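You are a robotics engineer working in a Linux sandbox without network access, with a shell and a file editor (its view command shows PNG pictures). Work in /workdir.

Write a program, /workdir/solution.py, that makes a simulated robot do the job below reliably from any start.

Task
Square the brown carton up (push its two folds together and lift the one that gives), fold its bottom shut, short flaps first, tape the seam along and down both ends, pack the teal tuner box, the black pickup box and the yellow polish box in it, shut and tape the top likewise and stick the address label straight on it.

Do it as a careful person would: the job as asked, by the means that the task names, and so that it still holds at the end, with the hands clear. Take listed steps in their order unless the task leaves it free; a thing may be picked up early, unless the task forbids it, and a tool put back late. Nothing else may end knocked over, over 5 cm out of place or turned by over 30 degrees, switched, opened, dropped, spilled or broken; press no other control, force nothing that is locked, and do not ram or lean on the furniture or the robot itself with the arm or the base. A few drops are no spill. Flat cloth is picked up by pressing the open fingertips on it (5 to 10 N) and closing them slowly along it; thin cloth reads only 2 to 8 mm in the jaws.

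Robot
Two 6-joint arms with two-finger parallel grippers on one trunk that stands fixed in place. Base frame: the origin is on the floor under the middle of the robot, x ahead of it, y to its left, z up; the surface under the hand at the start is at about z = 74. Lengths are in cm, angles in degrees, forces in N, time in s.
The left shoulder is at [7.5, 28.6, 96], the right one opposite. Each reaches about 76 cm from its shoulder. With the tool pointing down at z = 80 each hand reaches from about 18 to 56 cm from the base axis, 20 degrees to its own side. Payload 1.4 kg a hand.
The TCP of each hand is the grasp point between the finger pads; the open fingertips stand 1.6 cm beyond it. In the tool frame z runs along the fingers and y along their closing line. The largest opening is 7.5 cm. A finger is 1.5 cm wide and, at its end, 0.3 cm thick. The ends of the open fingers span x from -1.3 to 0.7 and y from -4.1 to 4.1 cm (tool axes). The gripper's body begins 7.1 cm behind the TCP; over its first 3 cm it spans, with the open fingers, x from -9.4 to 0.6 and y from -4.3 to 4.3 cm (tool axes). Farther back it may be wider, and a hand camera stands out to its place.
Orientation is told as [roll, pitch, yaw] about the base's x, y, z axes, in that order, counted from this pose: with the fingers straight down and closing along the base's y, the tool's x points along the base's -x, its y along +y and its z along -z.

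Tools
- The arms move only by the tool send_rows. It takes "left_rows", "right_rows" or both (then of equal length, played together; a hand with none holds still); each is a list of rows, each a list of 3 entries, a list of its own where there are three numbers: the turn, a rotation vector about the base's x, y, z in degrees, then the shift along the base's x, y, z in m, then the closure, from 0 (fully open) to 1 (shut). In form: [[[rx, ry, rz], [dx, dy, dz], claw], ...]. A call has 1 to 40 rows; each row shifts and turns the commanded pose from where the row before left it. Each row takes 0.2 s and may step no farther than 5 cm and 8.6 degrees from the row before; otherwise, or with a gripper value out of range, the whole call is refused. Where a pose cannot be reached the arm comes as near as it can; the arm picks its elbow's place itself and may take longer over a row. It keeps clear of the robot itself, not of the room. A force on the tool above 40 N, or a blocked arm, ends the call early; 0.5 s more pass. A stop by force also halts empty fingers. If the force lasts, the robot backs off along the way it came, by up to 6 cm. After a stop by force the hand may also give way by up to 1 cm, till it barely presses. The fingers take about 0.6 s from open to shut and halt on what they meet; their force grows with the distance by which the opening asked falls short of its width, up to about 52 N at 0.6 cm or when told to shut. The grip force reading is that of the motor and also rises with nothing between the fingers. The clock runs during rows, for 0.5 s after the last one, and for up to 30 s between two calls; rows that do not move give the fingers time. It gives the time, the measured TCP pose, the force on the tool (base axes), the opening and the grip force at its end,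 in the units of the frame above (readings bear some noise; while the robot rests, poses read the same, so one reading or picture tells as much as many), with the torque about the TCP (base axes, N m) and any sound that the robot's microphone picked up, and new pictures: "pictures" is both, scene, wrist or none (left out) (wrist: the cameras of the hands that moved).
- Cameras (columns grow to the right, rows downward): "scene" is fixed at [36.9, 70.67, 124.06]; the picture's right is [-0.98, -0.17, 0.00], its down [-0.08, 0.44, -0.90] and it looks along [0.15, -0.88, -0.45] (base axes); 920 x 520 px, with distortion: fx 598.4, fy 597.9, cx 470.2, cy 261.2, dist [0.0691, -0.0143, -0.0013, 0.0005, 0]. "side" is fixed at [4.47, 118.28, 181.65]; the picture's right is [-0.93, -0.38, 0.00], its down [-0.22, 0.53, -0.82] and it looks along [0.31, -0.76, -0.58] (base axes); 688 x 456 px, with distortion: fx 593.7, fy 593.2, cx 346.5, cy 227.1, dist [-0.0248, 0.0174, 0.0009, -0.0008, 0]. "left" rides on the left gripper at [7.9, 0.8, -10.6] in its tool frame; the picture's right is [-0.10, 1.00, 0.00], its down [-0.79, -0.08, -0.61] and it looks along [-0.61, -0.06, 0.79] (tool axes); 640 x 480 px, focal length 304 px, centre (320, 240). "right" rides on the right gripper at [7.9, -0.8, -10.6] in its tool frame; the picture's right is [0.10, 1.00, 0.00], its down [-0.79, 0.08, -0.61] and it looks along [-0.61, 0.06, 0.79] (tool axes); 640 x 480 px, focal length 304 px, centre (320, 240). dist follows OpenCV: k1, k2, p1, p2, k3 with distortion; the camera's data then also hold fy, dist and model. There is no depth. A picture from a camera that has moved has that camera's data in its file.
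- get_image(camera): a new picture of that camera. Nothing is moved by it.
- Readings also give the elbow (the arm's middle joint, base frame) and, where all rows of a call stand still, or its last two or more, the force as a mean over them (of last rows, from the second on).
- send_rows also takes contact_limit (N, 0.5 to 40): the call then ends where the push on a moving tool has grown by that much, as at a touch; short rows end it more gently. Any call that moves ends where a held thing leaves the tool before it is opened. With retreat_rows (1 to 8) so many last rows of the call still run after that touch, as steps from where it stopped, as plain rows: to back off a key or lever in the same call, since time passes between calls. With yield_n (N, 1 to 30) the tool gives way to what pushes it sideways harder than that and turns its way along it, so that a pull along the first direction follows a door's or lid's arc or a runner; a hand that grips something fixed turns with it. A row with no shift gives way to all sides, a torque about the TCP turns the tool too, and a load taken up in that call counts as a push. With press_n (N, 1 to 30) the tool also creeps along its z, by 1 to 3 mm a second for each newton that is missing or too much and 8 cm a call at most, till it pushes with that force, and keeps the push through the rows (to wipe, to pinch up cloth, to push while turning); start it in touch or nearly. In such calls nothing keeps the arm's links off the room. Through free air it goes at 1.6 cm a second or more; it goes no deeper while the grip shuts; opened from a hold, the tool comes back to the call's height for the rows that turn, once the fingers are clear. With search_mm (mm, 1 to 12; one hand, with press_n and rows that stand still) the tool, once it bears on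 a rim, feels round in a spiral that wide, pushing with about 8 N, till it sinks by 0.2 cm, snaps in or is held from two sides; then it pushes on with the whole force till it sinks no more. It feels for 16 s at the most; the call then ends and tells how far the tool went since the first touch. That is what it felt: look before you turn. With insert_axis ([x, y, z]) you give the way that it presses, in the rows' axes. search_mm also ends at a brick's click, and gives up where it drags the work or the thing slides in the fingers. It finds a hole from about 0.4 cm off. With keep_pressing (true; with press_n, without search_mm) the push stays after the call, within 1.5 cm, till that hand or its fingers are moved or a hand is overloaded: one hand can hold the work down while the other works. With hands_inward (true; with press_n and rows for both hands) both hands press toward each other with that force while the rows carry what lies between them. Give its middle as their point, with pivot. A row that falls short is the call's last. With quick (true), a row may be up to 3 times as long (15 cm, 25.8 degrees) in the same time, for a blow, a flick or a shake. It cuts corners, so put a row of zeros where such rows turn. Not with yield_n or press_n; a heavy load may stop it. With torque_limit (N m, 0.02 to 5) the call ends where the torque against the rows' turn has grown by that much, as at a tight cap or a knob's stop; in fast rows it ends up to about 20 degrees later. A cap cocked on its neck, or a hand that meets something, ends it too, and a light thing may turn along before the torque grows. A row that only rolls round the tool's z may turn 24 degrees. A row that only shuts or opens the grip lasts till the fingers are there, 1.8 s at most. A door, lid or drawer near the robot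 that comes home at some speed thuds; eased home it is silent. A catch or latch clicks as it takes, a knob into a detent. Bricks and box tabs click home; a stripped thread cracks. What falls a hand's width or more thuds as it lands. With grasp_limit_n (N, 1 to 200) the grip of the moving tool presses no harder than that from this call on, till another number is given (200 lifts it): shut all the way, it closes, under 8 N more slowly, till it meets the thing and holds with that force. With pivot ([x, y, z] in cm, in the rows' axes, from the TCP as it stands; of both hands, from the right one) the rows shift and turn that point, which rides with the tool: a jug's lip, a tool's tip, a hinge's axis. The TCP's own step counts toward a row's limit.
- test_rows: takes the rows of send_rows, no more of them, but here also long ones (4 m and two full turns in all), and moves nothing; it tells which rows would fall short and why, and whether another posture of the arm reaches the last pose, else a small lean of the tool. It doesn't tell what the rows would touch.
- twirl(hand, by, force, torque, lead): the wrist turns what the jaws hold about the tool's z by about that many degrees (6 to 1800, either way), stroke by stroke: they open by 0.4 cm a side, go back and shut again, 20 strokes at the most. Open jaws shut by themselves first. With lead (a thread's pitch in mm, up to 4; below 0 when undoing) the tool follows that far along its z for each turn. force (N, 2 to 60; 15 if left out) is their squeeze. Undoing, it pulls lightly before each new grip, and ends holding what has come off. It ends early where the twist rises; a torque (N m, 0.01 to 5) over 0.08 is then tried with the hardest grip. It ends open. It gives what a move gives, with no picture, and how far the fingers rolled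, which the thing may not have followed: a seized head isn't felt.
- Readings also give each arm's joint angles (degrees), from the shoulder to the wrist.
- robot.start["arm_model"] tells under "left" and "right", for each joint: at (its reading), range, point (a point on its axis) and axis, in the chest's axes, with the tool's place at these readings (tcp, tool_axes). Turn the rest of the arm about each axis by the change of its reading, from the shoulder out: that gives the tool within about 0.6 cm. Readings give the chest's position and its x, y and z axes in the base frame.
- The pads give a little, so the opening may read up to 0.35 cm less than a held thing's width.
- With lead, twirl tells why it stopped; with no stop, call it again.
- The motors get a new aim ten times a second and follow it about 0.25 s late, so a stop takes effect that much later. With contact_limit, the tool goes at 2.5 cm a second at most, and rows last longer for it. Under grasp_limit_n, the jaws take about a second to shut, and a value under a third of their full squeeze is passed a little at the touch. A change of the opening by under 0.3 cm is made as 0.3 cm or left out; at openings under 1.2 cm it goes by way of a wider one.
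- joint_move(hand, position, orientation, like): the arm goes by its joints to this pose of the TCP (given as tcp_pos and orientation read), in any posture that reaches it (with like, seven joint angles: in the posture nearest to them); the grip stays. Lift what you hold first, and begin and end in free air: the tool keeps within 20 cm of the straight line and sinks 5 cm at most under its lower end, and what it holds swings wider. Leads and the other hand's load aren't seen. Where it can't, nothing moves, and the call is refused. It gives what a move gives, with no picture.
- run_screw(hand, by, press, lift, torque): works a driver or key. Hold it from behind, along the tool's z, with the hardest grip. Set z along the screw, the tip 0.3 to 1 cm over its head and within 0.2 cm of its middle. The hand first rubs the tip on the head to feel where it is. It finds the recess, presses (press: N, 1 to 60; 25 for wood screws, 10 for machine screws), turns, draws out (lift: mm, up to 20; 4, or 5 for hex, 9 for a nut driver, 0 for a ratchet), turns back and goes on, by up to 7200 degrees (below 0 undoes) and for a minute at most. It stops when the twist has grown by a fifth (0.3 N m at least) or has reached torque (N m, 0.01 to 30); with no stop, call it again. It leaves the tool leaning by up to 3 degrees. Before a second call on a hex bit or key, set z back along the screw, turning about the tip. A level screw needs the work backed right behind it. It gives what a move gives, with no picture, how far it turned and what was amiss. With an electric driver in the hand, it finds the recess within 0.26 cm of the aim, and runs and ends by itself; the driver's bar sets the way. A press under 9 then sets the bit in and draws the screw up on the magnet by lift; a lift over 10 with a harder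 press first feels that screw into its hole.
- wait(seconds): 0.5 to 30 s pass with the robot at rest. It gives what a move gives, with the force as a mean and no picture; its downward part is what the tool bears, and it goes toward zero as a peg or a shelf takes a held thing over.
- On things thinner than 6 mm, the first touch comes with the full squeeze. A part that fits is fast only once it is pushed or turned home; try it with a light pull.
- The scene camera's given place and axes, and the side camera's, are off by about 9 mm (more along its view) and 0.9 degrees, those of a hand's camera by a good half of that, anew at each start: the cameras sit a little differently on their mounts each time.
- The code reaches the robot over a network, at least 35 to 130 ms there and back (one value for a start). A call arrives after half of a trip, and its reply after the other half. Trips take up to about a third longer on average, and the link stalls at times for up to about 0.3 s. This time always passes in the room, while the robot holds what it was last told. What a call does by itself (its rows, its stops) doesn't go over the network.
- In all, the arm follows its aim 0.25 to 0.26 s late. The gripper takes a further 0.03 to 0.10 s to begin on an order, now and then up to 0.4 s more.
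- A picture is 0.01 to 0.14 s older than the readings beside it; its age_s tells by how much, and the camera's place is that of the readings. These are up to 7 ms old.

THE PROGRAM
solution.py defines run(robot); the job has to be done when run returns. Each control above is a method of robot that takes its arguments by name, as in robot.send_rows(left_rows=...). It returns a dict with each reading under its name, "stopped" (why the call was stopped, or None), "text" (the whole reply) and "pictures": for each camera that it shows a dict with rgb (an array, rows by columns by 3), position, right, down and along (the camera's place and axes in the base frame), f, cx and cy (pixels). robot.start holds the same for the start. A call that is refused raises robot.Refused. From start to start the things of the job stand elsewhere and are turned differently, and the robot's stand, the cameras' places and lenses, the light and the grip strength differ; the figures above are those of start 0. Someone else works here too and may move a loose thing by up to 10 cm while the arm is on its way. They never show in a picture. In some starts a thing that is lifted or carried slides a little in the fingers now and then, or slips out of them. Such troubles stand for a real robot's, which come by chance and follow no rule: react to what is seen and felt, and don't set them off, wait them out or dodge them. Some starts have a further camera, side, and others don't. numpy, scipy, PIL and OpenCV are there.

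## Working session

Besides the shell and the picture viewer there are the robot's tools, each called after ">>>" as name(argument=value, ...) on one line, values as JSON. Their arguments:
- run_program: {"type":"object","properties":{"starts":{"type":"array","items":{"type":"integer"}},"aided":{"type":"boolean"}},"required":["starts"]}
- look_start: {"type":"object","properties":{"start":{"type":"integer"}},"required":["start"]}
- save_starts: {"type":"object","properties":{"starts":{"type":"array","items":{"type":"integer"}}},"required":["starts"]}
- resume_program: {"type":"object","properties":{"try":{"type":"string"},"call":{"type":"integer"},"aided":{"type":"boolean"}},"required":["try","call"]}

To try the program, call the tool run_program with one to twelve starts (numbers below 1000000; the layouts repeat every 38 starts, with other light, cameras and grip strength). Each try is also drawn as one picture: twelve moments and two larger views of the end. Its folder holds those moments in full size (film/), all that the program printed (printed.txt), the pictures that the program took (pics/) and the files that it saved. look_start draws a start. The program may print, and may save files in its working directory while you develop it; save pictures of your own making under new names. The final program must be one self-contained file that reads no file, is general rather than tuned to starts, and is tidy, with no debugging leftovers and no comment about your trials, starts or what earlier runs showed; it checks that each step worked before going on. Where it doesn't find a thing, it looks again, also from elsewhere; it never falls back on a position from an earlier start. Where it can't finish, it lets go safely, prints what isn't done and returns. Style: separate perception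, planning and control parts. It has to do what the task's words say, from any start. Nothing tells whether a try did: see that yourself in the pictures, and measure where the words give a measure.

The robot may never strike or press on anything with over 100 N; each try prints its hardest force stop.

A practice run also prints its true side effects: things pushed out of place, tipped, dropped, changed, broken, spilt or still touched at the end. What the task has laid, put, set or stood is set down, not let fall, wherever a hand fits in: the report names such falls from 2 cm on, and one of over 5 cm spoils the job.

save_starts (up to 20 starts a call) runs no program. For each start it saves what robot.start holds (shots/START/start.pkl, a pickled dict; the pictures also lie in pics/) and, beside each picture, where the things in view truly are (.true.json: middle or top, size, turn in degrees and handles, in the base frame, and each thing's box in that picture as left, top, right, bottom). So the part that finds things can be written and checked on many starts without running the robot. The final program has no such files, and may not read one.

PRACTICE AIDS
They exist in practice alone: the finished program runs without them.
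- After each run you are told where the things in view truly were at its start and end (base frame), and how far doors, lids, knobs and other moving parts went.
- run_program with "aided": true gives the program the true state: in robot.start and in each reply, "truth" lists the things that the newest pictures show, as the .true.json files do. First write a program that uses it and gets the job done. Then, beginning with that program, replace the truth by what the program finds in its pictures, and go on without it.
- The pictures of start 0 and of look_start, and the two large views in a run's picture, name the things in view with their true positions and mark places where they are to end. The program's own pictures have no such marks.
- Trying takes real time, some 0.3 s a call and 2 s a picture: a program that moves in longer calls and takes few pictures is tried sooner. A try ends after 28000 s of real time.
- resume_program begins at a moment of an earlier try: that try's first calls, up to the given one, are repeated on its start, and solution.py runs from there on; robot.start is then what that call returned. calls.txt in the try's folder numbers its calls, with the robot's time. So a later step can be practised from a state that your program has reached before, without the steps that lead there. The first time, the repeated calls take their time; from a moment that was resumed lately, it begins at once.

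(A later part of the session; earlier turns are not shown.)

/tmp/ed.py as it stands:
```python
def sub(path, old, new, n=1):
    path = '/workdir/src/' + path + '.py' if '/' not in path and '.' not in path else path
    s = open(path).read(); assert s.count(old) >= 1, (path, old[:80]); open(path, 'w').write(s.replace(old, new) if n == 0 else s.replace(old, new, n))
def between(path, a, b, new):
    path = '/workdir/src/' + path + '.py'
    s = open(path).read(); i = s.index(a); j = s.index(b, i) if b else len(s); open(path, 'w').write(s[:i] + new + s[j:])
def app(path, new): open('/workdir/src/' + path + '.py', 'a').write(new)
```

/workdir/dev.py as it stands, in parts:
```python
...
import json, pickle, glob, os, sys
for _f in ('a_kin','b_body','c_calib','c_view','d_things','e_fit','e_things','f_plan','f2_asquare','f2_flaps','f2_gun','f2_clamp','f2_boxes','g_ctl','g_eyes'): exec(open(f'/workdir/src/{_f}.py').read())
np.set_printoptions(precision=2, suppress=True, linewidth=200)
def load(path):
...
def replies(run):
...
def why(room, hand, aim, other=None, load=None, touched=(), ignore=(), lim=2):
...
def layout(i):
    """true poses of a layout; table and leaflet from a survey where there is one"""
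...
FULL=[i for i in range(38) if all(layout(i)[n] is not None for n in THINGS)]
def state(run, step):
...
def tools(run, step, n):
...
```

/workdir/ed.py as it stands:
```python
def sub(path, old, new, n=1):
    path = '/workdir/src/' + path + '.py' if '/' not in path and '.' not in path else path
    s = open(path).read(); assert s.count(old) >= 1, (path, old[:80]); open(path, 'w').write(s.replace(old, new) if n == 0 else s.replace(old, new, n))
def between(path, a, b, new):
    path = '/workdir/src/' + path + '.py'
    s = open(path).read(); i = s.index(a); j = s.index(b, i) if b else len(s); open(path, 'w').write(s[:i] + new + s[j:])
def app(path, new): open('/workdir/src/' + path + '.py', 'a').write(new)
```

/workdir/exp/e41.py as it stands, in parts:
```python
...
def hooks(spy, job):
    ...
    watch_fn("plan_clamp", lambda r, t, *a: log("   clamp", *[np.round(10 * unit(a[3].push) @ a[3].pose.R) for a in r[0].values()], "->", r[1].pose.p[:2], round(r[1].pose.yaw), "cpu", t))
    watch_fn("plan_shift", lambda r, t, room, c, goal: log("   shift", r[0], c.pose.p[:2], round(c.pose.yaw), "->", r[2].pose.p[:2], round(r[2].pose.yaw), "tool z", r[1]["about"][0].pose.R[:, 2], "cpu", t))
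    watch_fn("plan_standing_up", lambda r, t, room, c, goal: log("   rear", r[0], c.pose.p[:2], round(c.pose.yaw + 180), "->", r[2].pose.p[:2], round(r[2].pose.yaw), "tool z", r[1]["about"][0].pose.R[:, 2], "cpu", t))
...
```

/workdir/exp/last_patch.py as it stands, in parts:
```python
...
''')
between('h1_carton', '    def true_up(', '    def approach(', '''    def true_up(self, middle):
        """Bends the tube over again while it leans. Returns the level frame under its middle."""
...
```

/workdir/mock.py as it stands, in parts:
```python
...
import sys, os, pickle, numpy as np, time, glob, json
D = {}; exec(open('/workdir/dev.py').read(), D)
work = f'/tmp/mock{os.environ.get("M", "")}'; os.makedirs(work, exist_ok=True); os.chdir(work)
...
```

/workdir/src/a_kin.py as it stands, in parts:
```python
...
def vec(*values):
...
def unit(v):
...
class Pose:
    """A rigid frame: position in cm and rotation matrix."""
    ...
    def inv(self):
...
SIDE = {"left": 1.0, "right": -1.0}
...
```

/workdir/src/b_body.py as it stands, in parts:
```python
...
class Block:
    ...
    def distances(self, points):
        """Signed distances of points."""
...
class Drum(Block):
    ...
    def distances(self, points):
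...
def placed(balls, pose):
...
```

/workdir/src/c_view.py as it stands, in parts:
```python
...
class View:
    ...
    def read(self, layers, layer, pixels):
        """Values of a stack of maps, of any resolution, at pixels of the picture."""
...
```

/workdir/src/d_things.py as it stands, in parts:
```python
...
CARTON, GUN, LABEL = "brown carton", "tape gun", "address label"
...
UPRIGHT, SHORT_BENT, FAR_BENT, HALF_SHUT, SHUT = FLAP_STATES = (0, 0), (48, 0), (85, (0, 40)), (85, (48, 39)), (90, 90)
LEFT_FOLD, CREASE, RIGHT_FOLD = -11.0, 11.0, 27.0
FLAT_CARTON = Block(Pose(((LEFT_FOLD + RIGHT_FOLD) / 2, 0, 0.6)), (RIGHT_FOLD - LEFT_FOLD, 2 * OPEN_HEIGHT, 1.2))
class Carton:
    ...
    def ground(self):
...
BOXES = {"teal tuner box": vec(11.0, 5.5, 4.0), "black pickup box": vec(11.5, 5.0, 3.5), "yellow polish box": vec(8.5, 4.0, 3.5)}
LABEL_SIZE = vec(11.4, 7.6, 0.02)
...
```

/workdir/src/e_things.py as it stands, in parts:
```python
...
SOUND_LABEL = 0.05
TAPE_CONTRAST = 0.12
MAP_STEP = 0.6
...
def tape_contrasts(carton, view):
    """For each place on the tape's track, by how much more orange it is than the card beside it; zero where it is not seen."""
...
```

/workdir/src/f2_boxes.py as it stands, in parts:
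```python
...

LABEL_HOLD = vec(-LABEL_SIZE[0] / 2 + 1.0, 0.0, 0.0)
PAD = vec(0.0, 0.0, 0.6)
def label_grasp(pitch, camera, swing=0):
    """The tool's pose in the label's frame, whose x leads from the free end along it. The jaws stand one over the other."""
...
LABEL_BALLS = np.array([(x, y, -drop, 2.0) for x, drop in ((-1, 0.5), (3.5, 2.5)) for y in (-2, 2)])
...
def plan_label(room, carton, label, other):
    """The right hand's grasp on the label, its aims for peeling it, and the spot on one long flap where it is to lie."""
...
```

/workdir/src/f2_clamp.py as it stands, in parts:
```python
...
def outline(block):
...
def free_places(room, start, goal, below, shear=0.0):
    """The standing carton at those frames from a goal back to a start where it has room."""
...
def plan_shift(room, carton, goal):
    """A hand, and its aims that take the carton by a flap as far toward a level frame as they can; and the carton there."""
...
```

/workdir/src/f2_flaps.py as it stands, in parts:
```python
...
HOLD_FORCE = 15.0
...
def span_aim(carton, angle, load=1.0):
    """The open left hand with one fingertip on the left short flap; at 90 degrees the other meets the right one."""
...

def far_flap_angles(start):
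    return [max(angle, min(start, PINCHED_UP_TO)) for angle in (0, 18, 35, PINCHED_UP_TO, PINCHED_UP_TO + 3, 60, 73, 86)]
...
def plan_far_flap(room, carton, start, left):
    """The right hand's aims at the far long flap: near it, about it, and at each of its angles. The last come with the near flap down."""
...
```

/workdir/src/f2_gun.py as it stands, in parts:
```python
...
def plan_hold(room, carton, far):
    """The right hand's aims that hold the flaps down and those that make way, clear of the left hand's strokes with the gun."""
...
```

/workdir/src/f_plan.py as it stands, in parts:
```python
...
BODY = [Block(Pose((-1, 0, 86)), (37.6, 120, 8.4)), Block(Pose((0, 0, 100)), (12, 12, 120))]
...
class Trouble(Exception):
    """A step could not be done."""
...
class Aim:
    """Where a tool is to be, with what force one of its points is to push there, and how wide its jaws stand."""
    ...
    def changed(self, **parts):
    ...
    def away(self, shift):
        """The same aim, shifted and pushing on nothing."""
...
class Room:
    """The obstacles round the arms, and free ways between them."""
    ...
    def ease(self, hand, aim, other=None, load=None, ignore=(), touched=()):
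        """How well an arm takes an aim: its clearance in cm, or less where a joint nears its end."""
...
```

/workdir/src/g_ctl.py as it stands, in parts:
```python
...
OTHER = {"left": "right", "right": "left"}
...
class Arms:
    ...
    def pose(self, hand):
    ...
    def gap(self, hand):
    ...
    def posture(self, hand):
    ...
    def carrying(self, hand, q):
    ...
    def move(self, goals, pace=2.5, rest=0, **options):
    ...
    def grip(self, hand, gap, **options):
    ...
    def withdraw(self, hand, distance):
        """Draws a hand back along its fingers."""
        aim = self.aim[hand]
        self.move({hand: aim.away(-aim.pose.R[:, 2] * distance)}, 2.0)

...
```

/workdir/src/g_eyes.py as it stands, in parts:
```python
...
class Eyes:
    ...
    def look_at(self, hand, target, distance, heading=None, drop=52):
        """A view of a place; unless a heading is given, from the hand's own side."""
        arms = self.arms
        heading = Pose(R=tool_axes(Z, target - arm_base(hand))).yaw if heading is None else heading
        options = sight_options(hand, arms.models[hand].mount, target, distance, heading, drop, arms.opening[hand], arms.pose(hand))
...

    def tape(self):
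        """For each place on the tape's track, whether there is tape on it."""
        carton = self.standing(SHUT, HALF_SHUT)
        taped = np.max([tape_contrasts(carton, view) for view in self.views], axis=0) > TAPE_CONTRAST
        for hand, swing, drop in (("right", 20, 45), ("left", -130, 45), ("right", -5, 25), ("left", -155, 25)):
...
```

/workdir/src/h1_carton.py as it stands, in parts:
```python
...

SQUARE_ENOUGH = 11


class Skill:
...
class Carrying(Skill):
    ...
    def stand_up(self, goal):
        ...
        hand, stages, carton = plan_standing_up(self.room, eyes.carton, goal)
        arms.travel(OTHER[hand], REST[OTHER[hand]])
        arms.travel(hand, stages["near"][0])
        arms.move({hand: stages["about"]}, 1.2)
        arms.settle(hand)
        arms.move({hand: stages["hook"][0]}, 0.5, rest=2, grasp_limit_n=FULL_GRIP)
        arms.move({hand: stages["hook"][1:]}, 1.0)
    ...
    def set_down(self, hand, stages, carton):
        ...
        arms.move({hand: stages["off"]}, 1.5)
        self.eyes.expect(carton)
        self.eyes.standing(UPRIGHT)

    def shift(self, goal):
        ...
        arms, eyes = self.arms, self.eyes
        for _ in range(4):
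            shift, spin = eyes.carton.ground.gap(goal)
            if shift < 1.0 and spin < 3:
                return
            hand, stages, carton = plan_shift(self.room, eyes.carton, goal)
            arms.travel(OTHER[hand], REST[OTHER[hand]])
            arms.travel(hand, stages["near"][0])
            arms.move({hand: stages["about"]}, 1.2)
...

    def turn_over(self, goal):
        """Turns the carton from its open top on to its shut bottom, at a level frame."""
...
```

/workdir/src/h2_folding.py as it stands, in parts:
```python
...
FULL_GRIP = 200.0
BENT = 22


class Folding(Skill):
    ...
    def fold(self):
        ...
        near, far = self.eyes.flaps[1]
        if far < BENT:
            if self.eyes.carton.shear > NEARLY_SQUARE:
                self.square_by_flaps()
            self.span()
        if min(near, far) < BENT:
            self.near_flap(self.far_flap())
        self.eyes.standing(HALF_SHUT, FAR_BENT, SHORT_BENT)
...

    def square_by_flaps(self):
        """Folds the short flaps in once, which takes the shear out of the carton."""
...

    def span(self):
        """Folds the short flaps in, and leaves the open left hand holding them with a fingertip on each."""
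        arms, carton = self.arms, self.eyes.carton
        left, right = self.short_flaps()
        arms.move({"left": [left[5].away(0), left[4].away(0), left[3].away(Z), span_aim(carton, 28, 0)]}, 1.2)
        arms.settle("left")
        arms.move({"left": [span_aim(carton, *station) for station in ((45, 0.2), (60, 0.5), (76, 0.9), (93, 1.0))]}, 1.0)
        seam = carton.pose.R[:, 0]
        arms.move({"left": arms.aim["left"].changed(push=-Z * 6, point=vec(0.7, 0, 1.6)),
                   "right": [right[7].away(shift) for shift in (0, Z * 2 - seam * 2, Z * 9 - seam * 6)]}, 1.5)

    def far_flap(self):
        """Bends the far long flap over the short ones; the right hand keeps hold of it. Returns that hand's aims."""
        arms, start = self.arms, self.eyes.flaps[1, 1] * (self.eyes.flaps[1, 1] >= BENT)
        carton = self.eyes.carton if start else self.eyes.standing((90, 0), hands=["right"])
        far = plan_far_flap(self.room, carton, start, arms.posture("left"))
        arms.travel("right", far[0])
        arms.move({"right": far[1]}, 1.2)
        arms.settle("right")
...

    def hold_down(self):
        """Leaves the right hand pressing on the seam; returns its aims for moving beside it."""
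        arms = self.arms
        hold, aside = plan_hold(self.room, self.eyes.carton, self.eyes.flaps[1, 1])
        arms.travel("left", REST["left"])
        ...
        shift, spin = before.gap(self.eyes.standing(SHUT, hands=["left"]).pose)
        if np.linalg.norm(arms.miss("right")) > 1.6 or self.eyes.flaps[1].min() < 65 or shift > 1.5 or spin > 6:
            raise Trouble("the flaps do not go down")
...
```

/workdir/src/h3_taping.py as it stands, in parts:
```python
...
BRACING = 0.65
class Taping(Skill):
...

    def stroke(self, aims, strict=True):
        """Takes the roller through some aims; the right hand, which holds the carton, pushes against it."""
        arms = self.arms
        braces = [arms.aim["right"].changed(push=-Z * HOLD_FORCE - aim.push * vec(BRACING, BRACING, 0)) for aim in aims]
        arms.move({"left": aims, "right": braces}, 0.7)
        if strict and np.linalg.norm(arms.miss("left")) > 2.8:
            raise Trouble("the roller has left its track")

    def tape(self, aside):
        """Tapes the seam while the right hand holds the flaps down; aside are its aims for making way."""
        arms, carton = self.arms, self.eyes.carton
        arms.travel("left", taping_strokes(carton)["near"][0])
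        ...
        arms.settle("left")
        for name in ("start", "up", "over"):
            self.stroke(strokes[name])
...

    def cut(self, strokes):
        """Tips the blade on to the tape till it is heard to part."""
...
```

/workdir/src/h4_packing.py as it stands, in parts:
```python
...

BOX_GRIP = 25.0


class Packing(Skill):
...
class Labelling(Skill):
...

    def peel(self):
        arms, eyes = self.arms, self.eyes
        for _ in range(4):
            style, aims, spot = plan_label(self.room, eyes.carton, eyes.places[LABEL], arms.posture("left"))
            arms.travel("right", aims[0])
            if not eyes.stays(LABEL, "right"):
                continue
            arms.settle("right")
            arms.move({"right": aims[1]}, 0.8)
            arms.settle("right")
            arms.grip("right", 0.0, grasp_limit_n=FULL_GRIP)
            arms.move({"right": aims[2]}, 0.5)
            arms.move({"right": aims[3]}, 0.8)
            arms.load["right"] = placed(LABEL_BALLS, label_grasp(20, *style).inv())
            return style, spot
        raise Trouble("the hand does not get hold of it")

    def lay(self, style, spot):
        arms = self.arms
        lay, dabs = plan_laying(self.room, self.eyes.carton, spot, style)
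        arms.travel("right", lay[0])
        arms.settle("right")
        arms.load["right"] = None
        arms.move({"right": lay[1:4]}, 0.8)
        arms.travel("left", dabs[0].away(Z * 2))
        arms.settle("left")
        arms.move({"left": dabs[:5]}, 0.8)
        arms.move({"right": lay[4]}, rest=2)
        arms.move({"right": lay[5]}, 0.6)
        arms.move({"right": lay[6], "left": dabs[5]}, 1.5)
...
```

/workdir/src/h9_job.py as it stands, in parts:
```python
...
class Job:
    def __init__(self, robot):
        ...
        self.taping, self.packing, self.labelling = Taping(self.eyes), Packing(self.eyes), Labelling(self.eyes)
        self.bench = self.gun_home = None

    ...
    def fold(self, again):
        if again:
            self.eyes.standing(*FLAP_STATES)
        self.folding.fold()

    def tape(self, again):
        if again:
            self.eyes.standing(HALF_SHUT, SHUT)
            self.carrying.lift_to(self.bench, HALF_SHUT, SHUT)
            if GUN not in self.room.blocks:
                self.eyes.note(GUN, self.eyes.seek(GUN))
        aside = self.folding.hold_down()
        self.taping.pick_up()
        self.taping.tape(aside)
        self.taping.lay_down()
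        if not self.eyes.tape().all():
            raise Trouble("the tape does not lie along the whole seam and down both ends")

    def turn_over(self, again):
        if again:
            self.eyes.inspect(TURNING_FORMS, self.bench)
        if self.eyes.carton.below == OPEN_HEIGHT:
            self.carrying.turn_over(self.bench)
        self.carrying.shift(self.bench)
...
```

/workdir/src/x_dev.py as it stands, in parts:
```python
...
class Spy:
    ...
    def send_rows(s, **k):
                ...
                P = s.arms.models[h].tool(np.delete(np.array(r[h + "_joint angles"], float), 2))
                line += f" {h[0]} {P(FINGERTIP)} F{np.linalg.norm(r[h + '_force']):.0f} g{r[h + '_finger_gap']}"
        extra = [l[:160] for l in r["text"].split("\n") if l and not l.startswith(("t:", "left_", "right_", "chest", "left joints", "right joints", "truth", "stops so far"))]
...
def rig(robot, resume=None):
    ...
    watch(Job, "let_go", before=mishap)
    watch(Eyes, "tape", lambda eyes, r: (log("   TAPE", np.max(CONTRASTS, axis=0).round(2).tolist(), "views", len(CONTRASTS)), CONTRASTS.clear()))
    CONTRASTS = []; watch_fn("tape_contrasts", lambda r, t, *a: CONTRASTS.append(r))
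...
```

```bash
cd /workdir; cat src/f2_clamp.py; cat > /tmp/g.py <<'E'
exec(open('/workdir/dev.py').read())
import collections
for s in (14,8,37):
    c=collections.Counter()
    for n,r,T in replies(f'089_start{s}'):
        for h in SIDE:
            g=r[h+'_finger_gap']
            if g<0.2: c[(h,g)]+=1
    print(s,dict(c))
E
python3 /tmp/g.py
```

```text
# ---------------------------------------------------------------- planning: carrying the carton between both hands

CARTON_FORCE = 11.0
BITE = 2.8
REARING = 28
END_FACE = WALL_HALF[0] + CARD / 2
GRIPPING_CORNERS = (vec(0.27, 0.75, 0.6), vec(0.3, 0.55, 0.78), vec(0.05, 0.8, 0.6), vec(0.45, 0.65, 0.61), vec(0.3, 0.85, 0.43))


def clamp_options(hand, stations):
    """Ways for a shut hand to press on an end wall. Its tip grips with a corner of a finger's back, and slips when set on squarely."""
    inward = -SIDE[hand] * X
    for (rank, facing), back, side in itertools.product(enumerate(GRIPPING_CORNERS), (1, -1), range(0, 360, 10)):
        axes = turn(X, side) @ tool_axes(inward, Z) @ tool_axes(unit(facing * (1, back, 1)), X).T
        yield rank / 10, [Aim.at(line(-inward * (END_FACE + out)), line.R @ axes, vec(0.7, 0.25 * back, 1.6), line.R @ inward * force, 0.0)
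                          for line, out, force in stations]


def plan_clamp(room, ways):
    """Of some ways (lines between the hands, and the carton at their end) the first that both hands can take: their aims, and that carton."""
    for lines, carton in ways:
        stations = ([(lines[0], out, 0) for out in (2.2, 0.6, -0.1)] + [(line, 0, CARTON_FORCE) for line in lines]
                    + [(lines[-1], out, 0) for out in (0, 2.2)])
        touched = [[Block(line, (2 * END_FACE, 30, 30))] for line, _, _ in stations]
        with contextlib.suppress(Trouble):
            return {hand: room.choose(hand, clamp_options(hand, stations), ignore=[CARTON], touched=touched, least=0.5, enough=2.0)
                    for hand in SIDE}, carton
    raise Trouble("the hands have no room to take the carton")


def level(pose, across, height):
    """A level line along a pose's x, at a distance across it and a height over the table."""
    return Pose((*pose(0, across, 0)[:2], TABLE_Z + height), turn(Z, pose.yaw))


def outline(block):
    return Shape().solid(block, None, 3.0).rims


def free_places(room, start, goal, below, shear=0.0):
    """The standing carton at those frames from a goal back to a start where it has room."""
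    cartons = [standing(start.toward(goal, share), below, shear) for share in (1, 0.75, 0.5, 0.25, 0)]
    return [carton for carton in cartons[:-1] if room.space(outline(carton.hull()), [CARTON]) > 1.2] + cartons[-1:]


def rearing(tube, angle):
    """The lying tube, tipped up about the edge of its far end."""
    edge = tube.wall(1, -1)(0, -OPEN_HEIGHT, CARD / 2)
    return Carton(tube.pose.turned(tube.pose.R[:, 0], -angle, edge), tube.shear)


def righting(start, end):
    """The tube on its way from one pose to another, its lowest corner a little over the table."""
    for share in (0.2, 0.4, 0.6, 0.8, 1.0):
        carton = Carton(start.pose.toward(end.pose, share), start.shear)
        yield Carton(carton.pose.shifted(Z * (TABLE_Z + 2.2 - carton.hull().corners()[:, 2].min())), start.shear)


def rearing_options(tube, end):
    """Ways to hook the lower finger under the lying tube's uppermost flap, close the jaws on the flap as it rises into
    line with them, and set the tube on its end."""
    carried = list(righting(rearing(tube, REARING), end))
    for slope in (25, 35, 45, 55):
        hooked = [(rearing(tube, REARING * share), slope * (1 - share)) for share in (0, 0.15, 0.4, 0.7, 1)]
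        for camera, tilt, along in itertools.product((1, -1), (0, -15, 15, -30), (0, -3, 3, -5.5, 5.5)):
            def aim(carton, askew=0, gap=0.0, slack=0.0):
                flap = carton.flap(1, 1, 0)
                axes = flap.R @ turn(X, askew) @ turn(Z, tilt * camera) @ tool_axes(-Y, X * camera)
                lower = -np.sign(axes[:, 1] @ flap.R[:, 2])
                return Aim.at(flap(along, FLAP, -CARD / 2), axes, vec(0, lower * (max(gap, CARD) / 2 - slack), 1.6 - BITE), gap=gap)

            about, down = aim(tube, slope, FULL_GAP, 3.2 - slope / 30), aim(end)
            yield slope / 50 + abs(tilt) / 40 + abs(along) / 8, {
                "near": [about.away(-about.pose.R[:, 2] * 4)], "about": [about],
                "hook": [aim(carton, askew, BITE * math.tan(math.radians(askew)) + 0.6) for carton, askew in hooked],
                "carry": [aim(carton) for carton in carried], "down": [down], "off": [down.changed(gap=4.0).away(-down.pose.R[:, 2] * 5)]}


def plan_standing_up(room, tube, goal):
    """A hand, its aims that set the lying tube on its top end as near to a level frame as they can, and the carton there."""
    ends = itertools.product((0, 180, 25, 155, 50, 130, 75, 105), (0, -3, -6), (0, -4, 4))
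    best, plan = -math.inf, None
    for cost, spin, back, aside in sorted((abs(wrap(spin, 180)) / 60 - back / 8 + abs(aside) / 8, spin, back, aside) for spin, back, aside in ends):
        end = standing(goal.shifted((back, aside, 0)) @ Pose(R=turn(Z, spin - 180)), OPEN_HEIGHT, tube.shear)
        if best > 1.2 - cost or abs(wrap(end.pose.yaw - tube.pose.yaw)) > 110:
            continue
        space = room.space(np.vstack([outline(carton.hull()) for carton in (*righting(rearing(tube, REARING), end), end)]), [CARTON])
        for hand in SIDE:
            ease, stages = room.rank(hand, rearing_options(tube, end), REST[OTHER[hand]].posture(OTHER[hand]), ignore=[CARTON], enough=1.6)
            if min(ease, space + 0.5) - cost > best:
                best, plan = min(ease, space + 0.5) - cost, (hand, stages, end.faced())
    if plan is None:
        raise Trouble("the hands have no room to stand it up")
    return plan


def plan_lift(room, carton, goal):
    """The carton, taken near its top, is lifted a little and carried as far toward a level frame as can be."""
    height = carton.below + SHUT_HEIGHT - 2.8
    return plan_clamp(room, [([level(carton.pose.toward(there.pose, share), 0, height + lift) for share, lift in ((0, 0), (0, 1.2), (1, 1.2), (1, 0))], there)
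                             for there in free_places(room, carton.ground, goal, carton.below)[:-1]])


ROLLING = ((2, 9.1, 0), (0.5, 11.5, 25), (-1.5, 13.2, 50), (-2.5, 14, 80), (-2.5, 15.5, 120))
LANDING = ((10, 15.5, 145), (7.5, 13.7, 145), (3.6, 12.8, 158), (0.4, 11.2, 170), (-2, 9.3, 180))


def plan_turning_over(room, carton, goal):
    """The carton, taken low and to one side, rolls over as it is lifted, and is let down about the edge of its bottom."""
    ways = []
    for short, side in itertools.product((0, 3, 6, 9), (1, -1)):
        end = standing(goal @ Pose(-Y * side * short), SHUT_HEIGHT)
        lines = [level(at.pose, side * across, height) for at, stations in ((carton, ROLLING), (end, LANDING)) for across, height, _ in stations]
        hull = carton.hull(SHUT_HEIGHT).on(lines[0].inv())
        swept = np.vstack([outline(hull.on(line @ Pose(R=turn(X, side * roll)))) for line, (_, _, roll) in zip(lines, ROLLING + LANDING)])
        ways.append((min(room.space(swept, [CARTON]), 1.5), lines, end))
    return plan_clamp(room, [way[1:] for way in sorted(ways, key=lambda way: -way[0]) if way[0] > -0.5])


def lifting_options(cartons):
    """Ways to pinch the edge of a long flap and take the carton through a list of poses, hanging from it."""
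    for side, camera, tilt, along in itertools.product((1, -1), (1, -1), (0, -15, 15, -30, 30, -45, 45), (0, -3, 3)):
        grasp = Pose((along, FLAP - 1.8, 0), turn(Z, tilt) @ tool_axes(-Y, X * camera))
        held = [Aim(carton.flap(1, side, 0) @ grasp, gap=0.0) for carton in cartons]
        about, down = held[0].changed(gap=4.0), held[-1]
        yield abs(tilt) / 60 + abs(along) / 10, {
            "near": [about.away(-about.pose.R[:, 2] * 5)], "about": [about], "carry": [aim.away(Z * 2) for aim in held],
            "down": [down], "off": [down.changed(gap=4.0).away(-down.pose.R[:, 2] * 5)]}


def plan_shift(room, carton, goal):
    """A hand, and its aims that take the carton by a flap as far toward a level frame as they can; and the carton there."""
    for there in free_places(room, carton.ground, goal, carton.below)[:-1]:
        cartons = [Carton(carton.pose.toward(there.pose, share), carton.shear, carton.below) for share in np.linspace(0, 1, 4)]
        plans = [(*room.rank(hand, lifting_options(cartons), REST[OTHER[hand]].posture(OTHER[hand]), ignore=[CARTON], enough=2.0), hand)
                 for hand in SIDE]
        _, aims, hand = max(plans, key=lambda plan: plan[0])
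        if aims:
            return hand, aims, cartons[-1]
    raise Trouble("the hands have no room to move the carton")
14 {('left', 0.0): 73, ('right', 0.0): 117, ('right', 0.04): 11}
8 {('left', 0.0): 103, ('right', 0.0): 63, ('right', 0.03): 10}
37 {('left', 0.0): 137, ('right', 0.0): 85}
```

```bash
cd /workdir; grep -l leant runs/08*/log.txt; grep -h leant runs/089*/log.txt | cut -c1-220 | head -20; cat > /tmp/g.py <<'E'
exec(open('/workdir/dev.py').read())
S=state('089_start34','tape'); room=Room(); room.blocks=S['room']['blocks']
for n in range(145,156):
    try: P,r=tools('089_start34','tape',n)
    except Exception: continue
    a=Aim(P['right'],gap=r['right_finger_gap']); print(n,P['right'].p,P['right'].R[:,2],why(room,'right',a,ignore=[CARTON],lim=3), [round(float((b.distances(a.posture('right').outline[:,:3])-a.posture('right').outline[:,3]).min()),1) for b in BODY], r['right_elbow'])
E
python3 /tmp/g.py; cat src/b_body.py | sed -n 1,94p
```

```text
runs/089_start34/log.txt
#148 t293 r [ 31.7 -12.2  98.9] F13 g3.49 w 89.6  the right forearm leant on something, up to 22 N
#149 t296 l [ 36.4   0.9 103.3] F3 g4.52 w 89.5  the right forearm leant on something, up to 27 N
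#151 t297 l [ 33.3  11.3 104.6] F4 g4.52 w 89.5  the right forearm leant on something, up to 32 N hardest press of base, trunk or arm so far: 32 N
#153 t300 r [ 30.7  -8.5 105.8] F5 g3.49 w 89.5  the right forearm leant on something, up to 27 N hardest press of base, trunk or arm so far: 32 N
145 [ 33.9 -10.4  96.8] [ 0.9  0.2 -0.4] {} [5.8, 9.5] [3.21, -34.21, 121.38]
146 [32.7 -8.3 93.4] [ 0.9  0.2 -0.3] {} [2.4, 7.1] [5.89, -30.11, 122.29]
147 [ 34.4 -11.2  97.7] [ 0.9  0.3 -0.4] {'surrou0': (2.5, 302)} [6.4, 11.3] [1.39, -35.61, 120.71]
148 [ 30.3 -12.8  99.3] [ 0.9  0.3 -0.4] {'surrou0': (-1.5, 302)} [6.0, 8.9] [-0.3, -39.91, 118.5]
149 [ 30.3 -12.8  99.3] [ 0.9  0.3 -0.4] {'surrou0': (-1.5, 302)} [6.0, 8.9] [-0.3, -39.91, 118.5]
151 [ 30.3 -12.8  99.3] [ 0.9  0.3 -0.4] {'surrou0': (-1.5, 302)} [6.0, 8.9] [-0.3, -39.91, 118.5]
153 [ 29.9  -9.  107.2] [ 0.5  0.1 -0.9] {} [18.4, 9.4] [6.01, -30.0, 122.29]
155 [ 29.9  -8.9 107.2] [ 0.5  0.1 -0.9] {} [18.4, 9.4] [6.0, -29.9, 122.3]


# ---------------------------------------------------------------- the robot's shape

FINGER_PROFILE = vec((-6.6, -5.0, -3.5, -2.1, -0.8, 0.4, 1.6), (-9.5, -7.6, -5.6, -4.3, -3.0, -2.1, -1.3),
                     (2.4, 2.2, 1.6, 1.1, 0.63, 0.45, 0.25))
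FINGER_SECTIONS = [(z, *(np.interp(z, FINGER_PROFILE[0], row) for row in FINGER_PROFILE[1:])) for z in np.linspace(1.6, -6.6, 12)]
FINGER_OUTLINE = np.array([(x, side * depth, z, side / 2) for z, low, thick in FINGER_SECTIONS
                           for x in np.linspace(low, 0.7, int(2.6 - low / 4)) for depth in (0.0, thick) for side in (-1, 1)])
HOUSING = np.array(
    [(x, y, z) for x in np.linspace(-9.4, 0.6, 9) for y in np.linspace(-4.3, 4.3, 8) for z in (-7.1, -8.6, -10.1)
     if abs(y) > 4 or abs(x + 4.4) > 4]
    + [(-4.4 + 3 * math.cos(a), 3 * math.sin(a), z) for a in np.arange(8) * math.pi / 4 for z in (-12.5, -15, -17.5, -20)]
    + [(x, y, z) for x, z in ((9.6, -11.0), (8.3, -9.5), (8.3, -12.6), (6.8, -11.0)) for y in (-1.8, -0.6, 0.6, 1.8)]
    + [(x, 0.0, -11.0) for x in (1.8, 3.0, 4.2, 5.4)])
HAND_BULK = np.array([(-6.5, 0, -8.6, 4.6), (-2.0, 0, -8.6, 4.6), (-4.4, 0, -14, 3.5), (8.3, 0, -11, 2.3), (4, 0, -11, 2)])
FOREARM_BULK = np.array([(0, y, 0, 5.0) for y in (-3.8, 0, 3.8)] + [(-6, y, 2.5, 3.4) for y in (-1.5, 1.5)]
                        + [(-6, 0, z, 3.5) for z in (6, 9, 12, 15, 18, 21)])
WRIST_BULK = np.array([(0, 0, 0, 4.2), (-3, 0, 4, 3.6), (0, 0, WRIST_LINK, 3.3), (-4, 0, WRIST_LINK, 3.5), (-7, 0, WRIST_LINK, 3.6)])
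FULL_GAP = 7.5
FINGERTIP = vec(-0.3, 0.0, 1.6)
FINGER_TAPER = np.maximum(1.0, 6.0 / (1.601 - FINGER_OUTLINE[:, 2]))


class Block:
    """An oriented box: the pose of its middle and its size."""

    def __init__(self, pose, size):
        self.pose = pose
        self.size = np.array(size, float)

    def on(self, pose):
        return type(self)(pose @ self.pose, self.size)

    def corners(self):
        return self.pose(np.array(list(itertools.product((-0.5, 0.5), repeat=3))) * self.size)

    def distances(self, points):
        """Signed distances of points."""
        d = np.abs((points - self.pose.p) @ self.pose.R) - self.size / 2
        return np.sqrt((np.maximum(d, 0) ** 2).sum(axis=-1)) + np.minimum(d.max(axis=-1), 0)

    def crossed(self, points, eye):
        """Whether the block lies between points and an eye."""
        start, half = (points - self.pose.p) @ self.pose.R, np.maximum(self.size / 2 - 0.03, 0.005)
        way = (eye - self.pose.p) @ self.pose.R - start + 1e-9
        near, far = (-np.sign(way) * half - start) / way, (np.sign(way) * half - start) / way
        return np.maximum(near.max(axis=1), 0) < np.minimum(far.min(axis=1), 1)


class Drum(Block):
    """The cylinder that stands in a block."""

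    def distances(self, points):
        local = (points - self.pose.p) @ self.pose.R
        out, up = np.hypot(local[..., 0], local[..., 1]) - self.size[0] / 2, np.abs(local[..., 2]) - self.size[2] / 2
        return np.hypot(np.maximum(out, 0), np.maximum(up, 0)) + np.minimum(np.maximum(out, up), 0)


CARRIAGE = Block(Pose((-4.3, 0, -8.15)), (10.2, 10.6, 3.7))


def placed(balls, pose):
    return np.column_stack([pose(balls[:, :3]), balls[:, 3]])


class Posture:
    """An arm at given joint angles: its outline, and balls that fill it."""

    def __init__(self, hand, q, gap, load=None):
        self.hand, self.q = hand, q
        shoulder, elbow, wrist, centre, self.tool = arm_points(hand, q)
        forearm = Pose(elbow, turn(Z, -SIDE[hand] * q[0]) @ turn(Y, q[1] + q[2]))
        link = Pose(wrist, forearm.R @ turn(Y, q[3]))
        links = np.vstack([placed(FOREARM_BULK, forearm), placed(WRIST_BULK, link)])
        fingers = FINGER_OUTLINE[:, :3] + np.outer(FINGER_OUTLINE[:, 3], Y * gap)
        points = self.tool(np.vstack([fingers, HOUSING]))
        load = np.zeros((0, 4)) if load is None else load
        hand_balls, load = placed(HAND_BULK, self.tool), placed(load, self.tool)
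        self.upper_arm = np.array([(*(shoulder + (elbow - shoulder) * t), 4.0) for t in np.linspace(-0.2, 0.9, 9)])
        self.outline = np.vstack([np.column_stack([points, np.zeros(len(points))]), links, load])
        self.front = np.vstack([np.column_stack([points[:len(fingers)], np.full(len(fingers), 0.1)]), hand_balls, load])
        self.bulk = np.vstack([self.front, links, self.upper_arm])


class Sweep:
    """The space that an arm fills in several postures."""

    def __init__(self, postures):
        self.bulk = np.vstack([posture.bulk for posture in postures])


def ball_gap(some, others):
    return float((cdist(some[:, :3], others[:, :3]) - some[:, None, 3] - others[None, :, 3]).min())
```

```bash
cd /workdir; for s in 0 8 9 14 21 29 34 37; do echo "== $s"; grep -A4 "after span" runs/089_start$s/log.txt | grep -v "^#" | grep -E "TRUE" | head -0; awk '/after span/{p=1} p&&/SEEN/{print; getline; print; p=0}' runs/089_start$s/log.txt | cut -c1-110; done
```

```text
== 0
   SEEN [41.8 -1.9 87.2] 38.7 shear 3 [72 69  0 -3] agree 0.25 views 1 cpu 0.76
   TRUE [42.1 -2.1 87.1] 38.0 up 180 wall 87.7 B [98, 68, -1, -2] T [1, 0, 0, 0]
   SEEN [41.8  1.3 87.2] 21.8 shear 2 [93 93  0  6] agree 0.24 views 1 cpu 0.71
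   TRUE [42.1  1.4 87.1] 21.0 up 179 wall 89.1 B [95, 94, -1, 6] T [1, 0, 12, 1]
== 8
   SEEN [41.8 -4.8 87.2] 37.5 shear 5 [93 90 -3  0] agree 0.19 views 1 cpu 0.64
   TRUE [41.8 -5.  87.1] 36.0 up 180 wall 87.6 B [94, 94, -1, -1] T [1, -1, 1, 0]
   SEEN [43.2 -3.2 79.3] 35.9 shear 0 [93 93  0 -3] agree 0.25 views 1 cpu 0.42
   TRUE [43.  -3.5 79.2] 36.0 up 0 wall 89.0 B [90, 90, 90, 90] T [93, 93, -2, 0]
== 9
   SEEN [42.3 -2.1 87.2] 37.0 shear 2 [93 93 -3  0] agree 0.2 views 1 cpu 0.51
   TRUE [42.5 -2.  87.1] 36.0 up 180 wall 87.6 B [94, 92, -1, -1] T [1, 0, 1, 1]
== 14
   SEEN [42.  -2.  87.2] 38.3 shear 2 [93 60  0 -3] agree 0.26 views 1 cpu 0.52
   TRUE [42.1 -2.2 87.1] 38.0 up 180 wall 88.0 B [93, 59, -1, -2] T [1, 0, 0, 1]
   SEEN [42.2  3.8 87.2] 38.0 shear 3 [93 90  0  0] agree 0.25 views 1 cpu 0.61
   TRUE [42.3  3.6 87.1] 38.0 up 180 wall 87.6 B [95, 95, -2, 0] T [1, 0, 1, 1]
   SEEN [42.8  0.4 79.3] 39.3 shear 0 [93 93  0  0] agree 0.22 views 1 cpu 0.39
   TRUE [42.7  0.3 79.2] 39.0 up 0 wall 90.6 B [90, 90, 90, 90] T [94, 94, -1, 0]
== 21
== 29
   SEEN [43.7 -0.9 87.2] 37.4 shear 3 [93 93  0 -3] agree 0.24 views 1 cpu 0.49
   TRUE [43.6 -1.2 87.1] 38.0 up 180 wall 87.7 B [93, 93, -1, -2] T [1, 0, 1, 0]
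== 34
   SEEN [40.4 -1.8 87.2] 35.1 shear 4 [93 93  0  0] agree 0.2 views 1 cpu 0.64
   TRUE [40.6 -1.7 87.1] 35.0 up 180 wall 87.6 B [94, 94, -1, -1] T [1, 0, 1, 1]
== 37
   SEEN [42.3 -2.  87.2] 37.3 shear 2 [93 90  0 -6] agree 0.25 views 1 cpu 0.85
   TRUE [42.  -2.3 87.1] 37.0 up 180 wall 88.7 B [94, 89, -1, -1] T [0, 0, 0, 0]
   SEEN [42.7  0.4 79.3] 39.3 shear 0 [93 93 30  0] agree 0.25 views 1 cpu 0.44
   TRUE [42.4  0.3 79.2] 40.0 up 0 wall 90.4 B [90, 90, 90, 90] T [93, 93, -1, -1]
```

```bash
cd /workdir; cat > /tmp/p.py <<'E'
from ed import *
# --- span
between('h2_folding','        if far < BENT:\n','        if min(near, far) < BENT:','''        if far < BENT:
            self.span()
''')
between('h2_folding','    def square_by_flaps','    def far_flap','''    def span(self):
        """Folds the short flaps in, and leaves the open left hand holding them with a fingertip on each."""
        arms = self.arms
        left, right = self.short_flaps()
        arms.move({"left": [left[5].away(0), left[4].away(0), left[3].away(Z), left[3].away(Z * 5)]}, 1.2)
        carton = self.eyes.standing(ONE_SHUT, hands=["left"])
        arms.travel("left", span_aim(carton, 28, 0).away(Z * 4))
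        arms.move({"left": span_aim(carton, 28, 0)}, 1.2)
        arms.settle("left")
        arms.move({"left": [span_aim(carton, *station) for station in ((45, 0.2), (60, 0.5), (76, 0.9), (93, 1.0))]}, 1.0)
        seam = carton.pose.R[:, 0]
        arms.move({"left": arms.aim["left"].changed(push=-Z * 6, point=vec(0.7, 0, 1.6)),
                   "right": [right[7].away(shift) for shift in (0, Z * 2 - seam * 2, Z * 9 - seam * 6)]}, 1.5)
        self.eyes.standing(SHORT_SHUT, hands=["right"])
        if self.eyes.flaps[0].min() < 80:
            raise Trouble("the short flaps are not held down")

''')
sub('h2_folding','''        arms, start = self.arms, self.eyes.flaps[1, 1] * (self.eyes.flaps[1, 1] >= BENT)
        carton = self.eyes.carton if start else self.eyes.standing((90, 0), hands=["right"])
        far = plan_far_flap(self.room, carton, start, arms.posture("left"))''','''        arms = self.arms
        far = plan_far_flap(self.room, self.eyes.carton, start, arms.posture("left"))''')
sub('h2_folding','''    def far_flap(self):
        """Bends the far long flap over the short ones;''','''    def far_flap(self, start):
        """Bends the far long flap on from an angle, over the short ones;''')
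sub('h2_folding','self.near_flap(self.far_flap())','self.near_flap(self.far_flap(far if far >= BENT else 0))')
sub('d_things','''LEFT_FOLD, CREASE''','''ONE_SHUT, SHORT_SHUT = ((37, 92), 0), (90, 0)
LEFT_FOLD, CREASE''')
# --- hold on a second pass
sub('h2_folding','''    def hold_down(self):
        """Leaves the right hand pressing on the seam; returns its aims for moving beside it."""
        arms = self.arms
        hold, aside = plan_hold(self.room, self.eyes.carton, self.eyes.flaps[1, 1])''','''    def hold_down(self, taped):
        """Leaves the right hand pressing on the seam, which may bear some tape. Returns its aims for moving beside it."""
        arms = self.arms
        hold, aside = plan_hold(self.room, self.eyes.carton, 90 if taped else self.eyes.flaps[1, 1])''')
sub('h2_folding','''        if np.linalg.norm(arms.miss("right")) > 1.6 or self.eyes.flaps[1].min() < 65 or shift > 1.5 or spin > 6:''',
'''        if np.linalg.norm(arms.miss("right")) > 1.6 or shift > 1.5 or spin > 6 or not taped and self.eyes.flaps[1].min() < 65:''')
# --- tape: sounds as evidence
between('h3_taping','    def stroke(','    def tape(','''    def stroke(self, aims, strict=True):
        """Takes the roller through some aims, the right hand bracing the carton. Returns whether tape was heard to unroll."""
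        arms, earlier = self.arms, len(self.arms.sounds)
        braces = [arms.aim["right"].changed(push=-Z * HOLD_FORCE - aim.push * vec(BRACING, BRACING, 0)) for aim in aims]
        arms.move({"left": aims, "right": braces}, 0.7)
        if strict and np.linalg.norm(arms.miss("left")) > 2.8:
            raise Trouble("the roller has left its track")
        return "rip" in arms.sounds[earlier:]

''')
sub('h3_taping','''aside are its aims for making way."""''','''aside are its aims for making way.
        Returns for each end whether the tape was heard to stick all the way there."""''')
between('h3_taping','        for name in ("start", "up", "over"):','    def cut(','''        first = [self.stroke(strokes[name]) for name in ("start", "up", "over")][:2]
        arms.settle("left", within=0.25)
        for name in ("land", "on"):
            self.stroke(strokes[name])
        arms.move({"right": aside}, 1.0)
        for name in ("along", "beyond"):
            self.stroke(strokes[name])
        arms.settle("left", within=0.25)
        last = [self.stroke(strokes[name]) for name in ("meet", "down")]
        self.cut(strokes)
        arms.move({"right": aside[-2]}, 1.5)
        return all(first), all(last)

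''')
sub('e_things','TAPE_CONTRAST = 0.12','TAPE_CELLS = (3, 9, 3)\nTAPE_CONTRAST = np.repeat((0.1, 0.35, 0.1), TAPE_CELLS)')
sub('g_eyes','''    def tape(self):
        """For each place on the tape's track, whether there is tape on it."""
        carton = self.standing(SHUT, HALF_SHUT)
        taped = np.max([tape_contrasts(carton, view) for view in self.views], axis=0) > TAPE_CONTRAST''','''    def tape(self, known):
        """For each place on the tape's track, whether there is tape on it, as is known of some."""
        carton = self.standing(SHUT, HALF_SHUT)
        taped = known | (np.max([tape_contrasts(carton, view) for view in self.views], axis=0) > TAPE_CONTRAST)''')
between('h9_job','    def tape(self, again):','    def turn_over','''    def tape(self, again):
        if again:
            self.eyes.standing(HALF_SHUT, SHUT)
            self.carrying.lift_to(self.bench, HALF_SHUT, SHUT)
            if GUN not in self.room.blocks:
                self.eyes.note(GUN, self.eyes.seek(GUN))
        else:
            self.arms.sounds.clear()
            self.taped = np.zeros(sum(TAPE_CELLS), bool)
        aside = self.folding.hold_down("rip" in self.arms.sounds)
        self.taping.pick_up()
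        first, last = self.taping.tape(aside)
        self.taping.lay_down()
        self.taped = self.eyes.tape(self.taped | np.repeat((first, False, last), TAPE_CELLS))
        if not self.taped.all():
            raise Trouble("the tape does not lie along the whole seam and down both ends")

''')
sub('h9_job','self.bench = self.gun_home = None','self.bench = self.gun_home = self.taped = None')
sub('h9_job','''            self.eyes.standing(*FLAP_STATES)
''','''            self.eyes.standing(*FLAP_STATES)
            if self.eyes.flaps[1].max() < BENT:
                self.carrying.shift(self.bench)
''')
sub('x_dev','watch(Eyes, "tape", lambda eyes, r:','watch(Eyes, "tape", lambda eyes, r, *a:')
# --- shift
between('h1_carton','        for _ in range(4):\n            shift, spin = eyes.carton.ground.gap(goal)','            arms.travel(OTHER[hand], REST[OTHER[hand]])\n            arms.travel(hand, stages["near"][0])\n            arms.move({hand: stages["about"]}, 1.2)\n            arms.settle(hand)\n            arms.grip','''        for _ in range(4):
            cartons = free_places(self.room, eyes.carton.ground, goal, eyes.carton.below)
            shift, spin = eyes.carton.pose.gap(cartons[0].pose)
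            if shift < 1.0 and spin < 3:
                return
            hand, stages, carton = plan_shift(self.room, eyes.carton, cartons[:-1])
''')
sub('f2_clamp','''def plan_shift(room, carton, goal):
    """A hand, and its aims that take the carton by a flap as far toward a level frame as they can; and the carton there."""
    for there in free_places(room, carton.ground, goal, carton.below)[:-1]:''','''def plan_shift(room, carton, places):
    """A hand, and its aims that take the carton by a flap to the first of some places that they can; and the carton there."""
    for there in places:''')
sub('h1_carton','''        self.eyes.expect(carton)
        self.eyes.standing(UPRIGHT)
''','''        self.eyes.expect(carton)
        self.eyes.standing(SHORT_BENT if self.eyes.flaps[0].min() > BENT else UPRIGHT)
''')
sub('h2_folding','BENT = 22\n','')
sub('h1_carton','SQUARE_ENOUGH = 11\n','SQUARE_ENOUGH = 11\nBENT = 22\n')
# --- withdraw
sub('g_ctl','''        """Draws a hand back along its fingers."""
        aim = self.aim[hand]
        self.move({hand: aim.away(-aim.pose.R[:, 2] * distance)}, 2.0)''','''        """Draws a hand back along its fingers, and up or inward as far as its arm needs."""
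        aim, other = self.aim[hand], self.posture(OTHER[hand])
        goals = [aim.away(unit(Z * up - Y * SIDE[hand] * inward - aim.pose.R[:, 2]) * distance)
                 for up, inward in ((0, 0), (0, 0.3), (0.4, 0.3), (0.4, 0.6), (0.8, 0.9))]
        self.move({hand: max(goals, key=lambda goal: min(1.5, self.room.ease(hand, goal, other, ignore=[CARTON])))}, 2.0)''')
# --- label grip
sub('f2_boxes','LABEL_HOLD = vec(-LABEL_SIZE[0] / 2 + 1.0, 0.0, 0.0)','LABEL_HOLD = vec(-LABEL_SIZE[0] / 2 + 0.5, 0.0, 0.0)')
between('h4_packing','    def peel(self):','    def lay(','''    def peel(self):
        """Takes the label by its free end; jaws that meet nothing, or the feeder's lip, try again farther in or out."""
        arms, eyes, deeper = self.arms, self.eyes, 0.0
        for _ in range(7):
            style, aims, spot = plan_label(self.room, eyes.carton, eyes.places[LABEL] @ Pose(X * deeper), arms.posture("left"))
            arms.travel("right", aims[0])
            if not eyes.stays(LABEL, "right"):
                continue
            arms.settle("right")
            arms.move({"right": aims[1]}, 0.8)
            arms.settle("right")
            arms.grip("right", 0.0, grasp_limit_n=FULL_GRIP)
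            if not self.holds():
                deeper += 0.6 if arms.gap("right") < LABEL_GAP[0] else -0.8
                arms.move({"right": aims[1]}, rest=2)
                arms.move({"right": aims[0]}, 1.0)
                continue
            arms.move({"right": aims[2]}, 0.5)
            arms.move({"right": aims[3]}, 0.8)
            if not self.holds():
                raise Trouble("it has slipped out of the jaws")
            arms.load["right"] = placed(LABEL_BALLS, label_grasp(20, *style).inv())
            return style, spot
        raise Trouble("the hand does not get hold of it")

    def holds(self):
        return LABEL_GAP[0] < self.arms.gap("right") < LABEL_GAP[1]

''')
sub('h4_packing','BOX_GRIP = 25.0\n','BOX_GRIP = 25.0\nLABEL_GAP = (0.01, 0.14)\n')
E
python3 /tmp/p.py; echo 'Labelling.holds = lambda s: True' >> mock_more.py; sed -i 's/watch_fn("plan_shift", lambda r, t, room, c, goal:/watch_fn("plan_shift", lambda r, t, room, c, places:/' exp/e41.py; grep -n "NEARLY_SQUARE" src/*; cat > /tmp/g.py <<'E'
exec(open('/workdir/dev.py').read())
print(FULL)
for i in range(38):
    W=layout(i); print(i,' '.join(f"{n[:3]}({W[n].p[0]:.0f},{W[n].p[1]:.0f},{W[n].yaw:.0f})" if W[n] is not None else n[:3]+'?' for n in (*BOXES,LABEL)), np.round(W.get('table',0)))
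E
python3 /tmp/g.py
```

```text
src/f2_flaps.py:6:NEARLY_SQUARE = 5
src/f2_flaps.py:114:    offsets = [2.5, 1.5, 3.5] if carton.shear <= NEARLY_SQUARE else [1.5, 0.5, 2.5]
[0, 1, 2, 3, 6, 7, 8, 9, 11, 12, 14, 15, 16, 21, 23, 28, 29, 30, 31, 33, 34, 35, 37]
0 tea(52,-35,-167) bla(40,-27,102) yel(54,-25,-172) add(73,-30,-18) [ 33. -44.]
1 tea(43,-36,-71) bla(30,-33,-91) yel(31,-45,21) add(55,-39,20) [ 22. -54.]
2 tea(54,-24,1) bla(32,-32,95) yel(51,-34,101) add(70,-28,13) [ 28. -44.]
3 tea(48,-25,-80) bla(39,-25,-81) yel(40,-36,-173) add(60,-34,20) [ 33. -44.]
4 tea(44,-28,5) bla(34,-28,-87) yel(51,-40,-103) add(64,-35,22) 0
5 tea(52,-32,102) bla(36,-28,-53) yel(37,-40,-12) add(61,-37,0) 0
6 tea(44,-24,-79) bla(35,-26,91) yel(56,-26,113) add(69,-29,12) [ 27. -45.]
7 tea(48,-45,-158) bla(34,-37,-90) yel(52,-32,82) add(64,-38,0) 0
8 tea(38,-33,-3) bla(27,-44,103) yel(39,-45,85) add(59,-41,13) [ 22. -55.]
9 tea(37,-45,-98) bla(27,-35,-87) yel(53,-37,-84) add(61,-37,4) [ 22. -54.]
10 tea(38,-25,43) bla(34,-36,8) yel(51,-28,44) add(64,-33,-6) 0
11 tea(43,-28,80) bla(35,-33,93) yel(53,-34,-57) add(66,-29,-17) 0
12 tea(58,-47,-178) bla(42,-40,118) yel(58,-35,-145) add(70,-43,12) [ 33. -54.]
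13 tea(47,-23,-95) bla(38,-27,-99) yel(48,-35,-10) add(64,-28,-10) 0
14 tea(44,-26,-91) bla(34,-26,-97) yel(53,-26,72) add(63,-31,-17) [ 27. -44.]
15 tea(43,-27,-90) bla(32,-25,-70) yel(50,-25,83) add(64,-28,0) 0
16 tea(38,-32,-91) bla(30,-34,-82) yel(47,-32,19) add(60,-33,5) 0
17 tea(42,-26,-96) bla(33,-27,-94) yel(51,-24,71) add(63,-32,-31) 0
18 tea(43,-27,-94) bla(35,-26,-84) yel(54,-28,-88) add(64,-30,25) 0
19 tea(55,-36,139) bla(37,-36,-158) yel(45,-22,125) add(68,-29,-10) 0
20 tea(48,-23,132) bla(36,-27,-86) yel(48,-36,148) add(65,-28,-25) 0
21 tea(37,-34,84) bla(22,-34,-83) yel(45,-28,-83) add(56,-41,26) [ 18. -54.]
22 tea(43,-27,-90) bla(32,-32,77) yel(52,-36,14) add(64,-28,0) 0
23 tea(45,-25,99) bla(36,-30,101) yel(56,-27,70) add(66,-30,22) [ 28. -45.]
24 tea(42,-24,-90) bla(33,-33,-76) yel(52,-18,-177) add(58,-34,-6) 0
25 tea(38,-27,-90) bla(28,-36,125) yel(49,-30,178) add(58,-28,0) 0
26 tea(41,-24,-85) bla(29,-30,-84) yel(44,-38,173) add(58,-31,19) 0
27 tea(46,-24,-15) bla(34,-34,-110) yel(50,-35,4) add(64,-34,-3) 0
28 tea(35,-41,163) bla(32,-29,-92) yel(46,-32,-86) add(55,-33,2) [ 18. -50.]
29 tea(54,-43,-165) bla(39,-39,120) yel(54,-32,-4) add(68,-38,-19) [ 33. -49.]
30 tea(55,-28,-84) bla(38,-26,-36) yel(38,-39,-156) add(67,-32,13) 0
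31 tea(48,-34,76) bla(38,-33,69) yel(60,-26,-111) add(70,-37,-9) 0
32 tea(43,-24,-111) bla(34,-33,81) yel(46,-34,-178) add(65,-32,16) 0
33 tea(41,-34,102) bla(30,-26,-63) yel(35,-15,-174) add(61,-32,-13) [ 22. -45.]
34 tea(43,-27,110) bla(25,-27,-125) yel(41,-38,-159) add(54,-33,3) [ 15. -45.]
35 tea(43,-38,83) bla(34,-32,-90) yel(48,-27,3) add(64,-33,0) 0
36 tea(38,-34,102) bla(29,-26,-96) yel(54,-27,62) add(63,-29,-5) 0
37 tea(56,-23,-33) bla(40,-24,-97) yel(50,-35,58) add(70,-30,8) [ 32. -45.]
```

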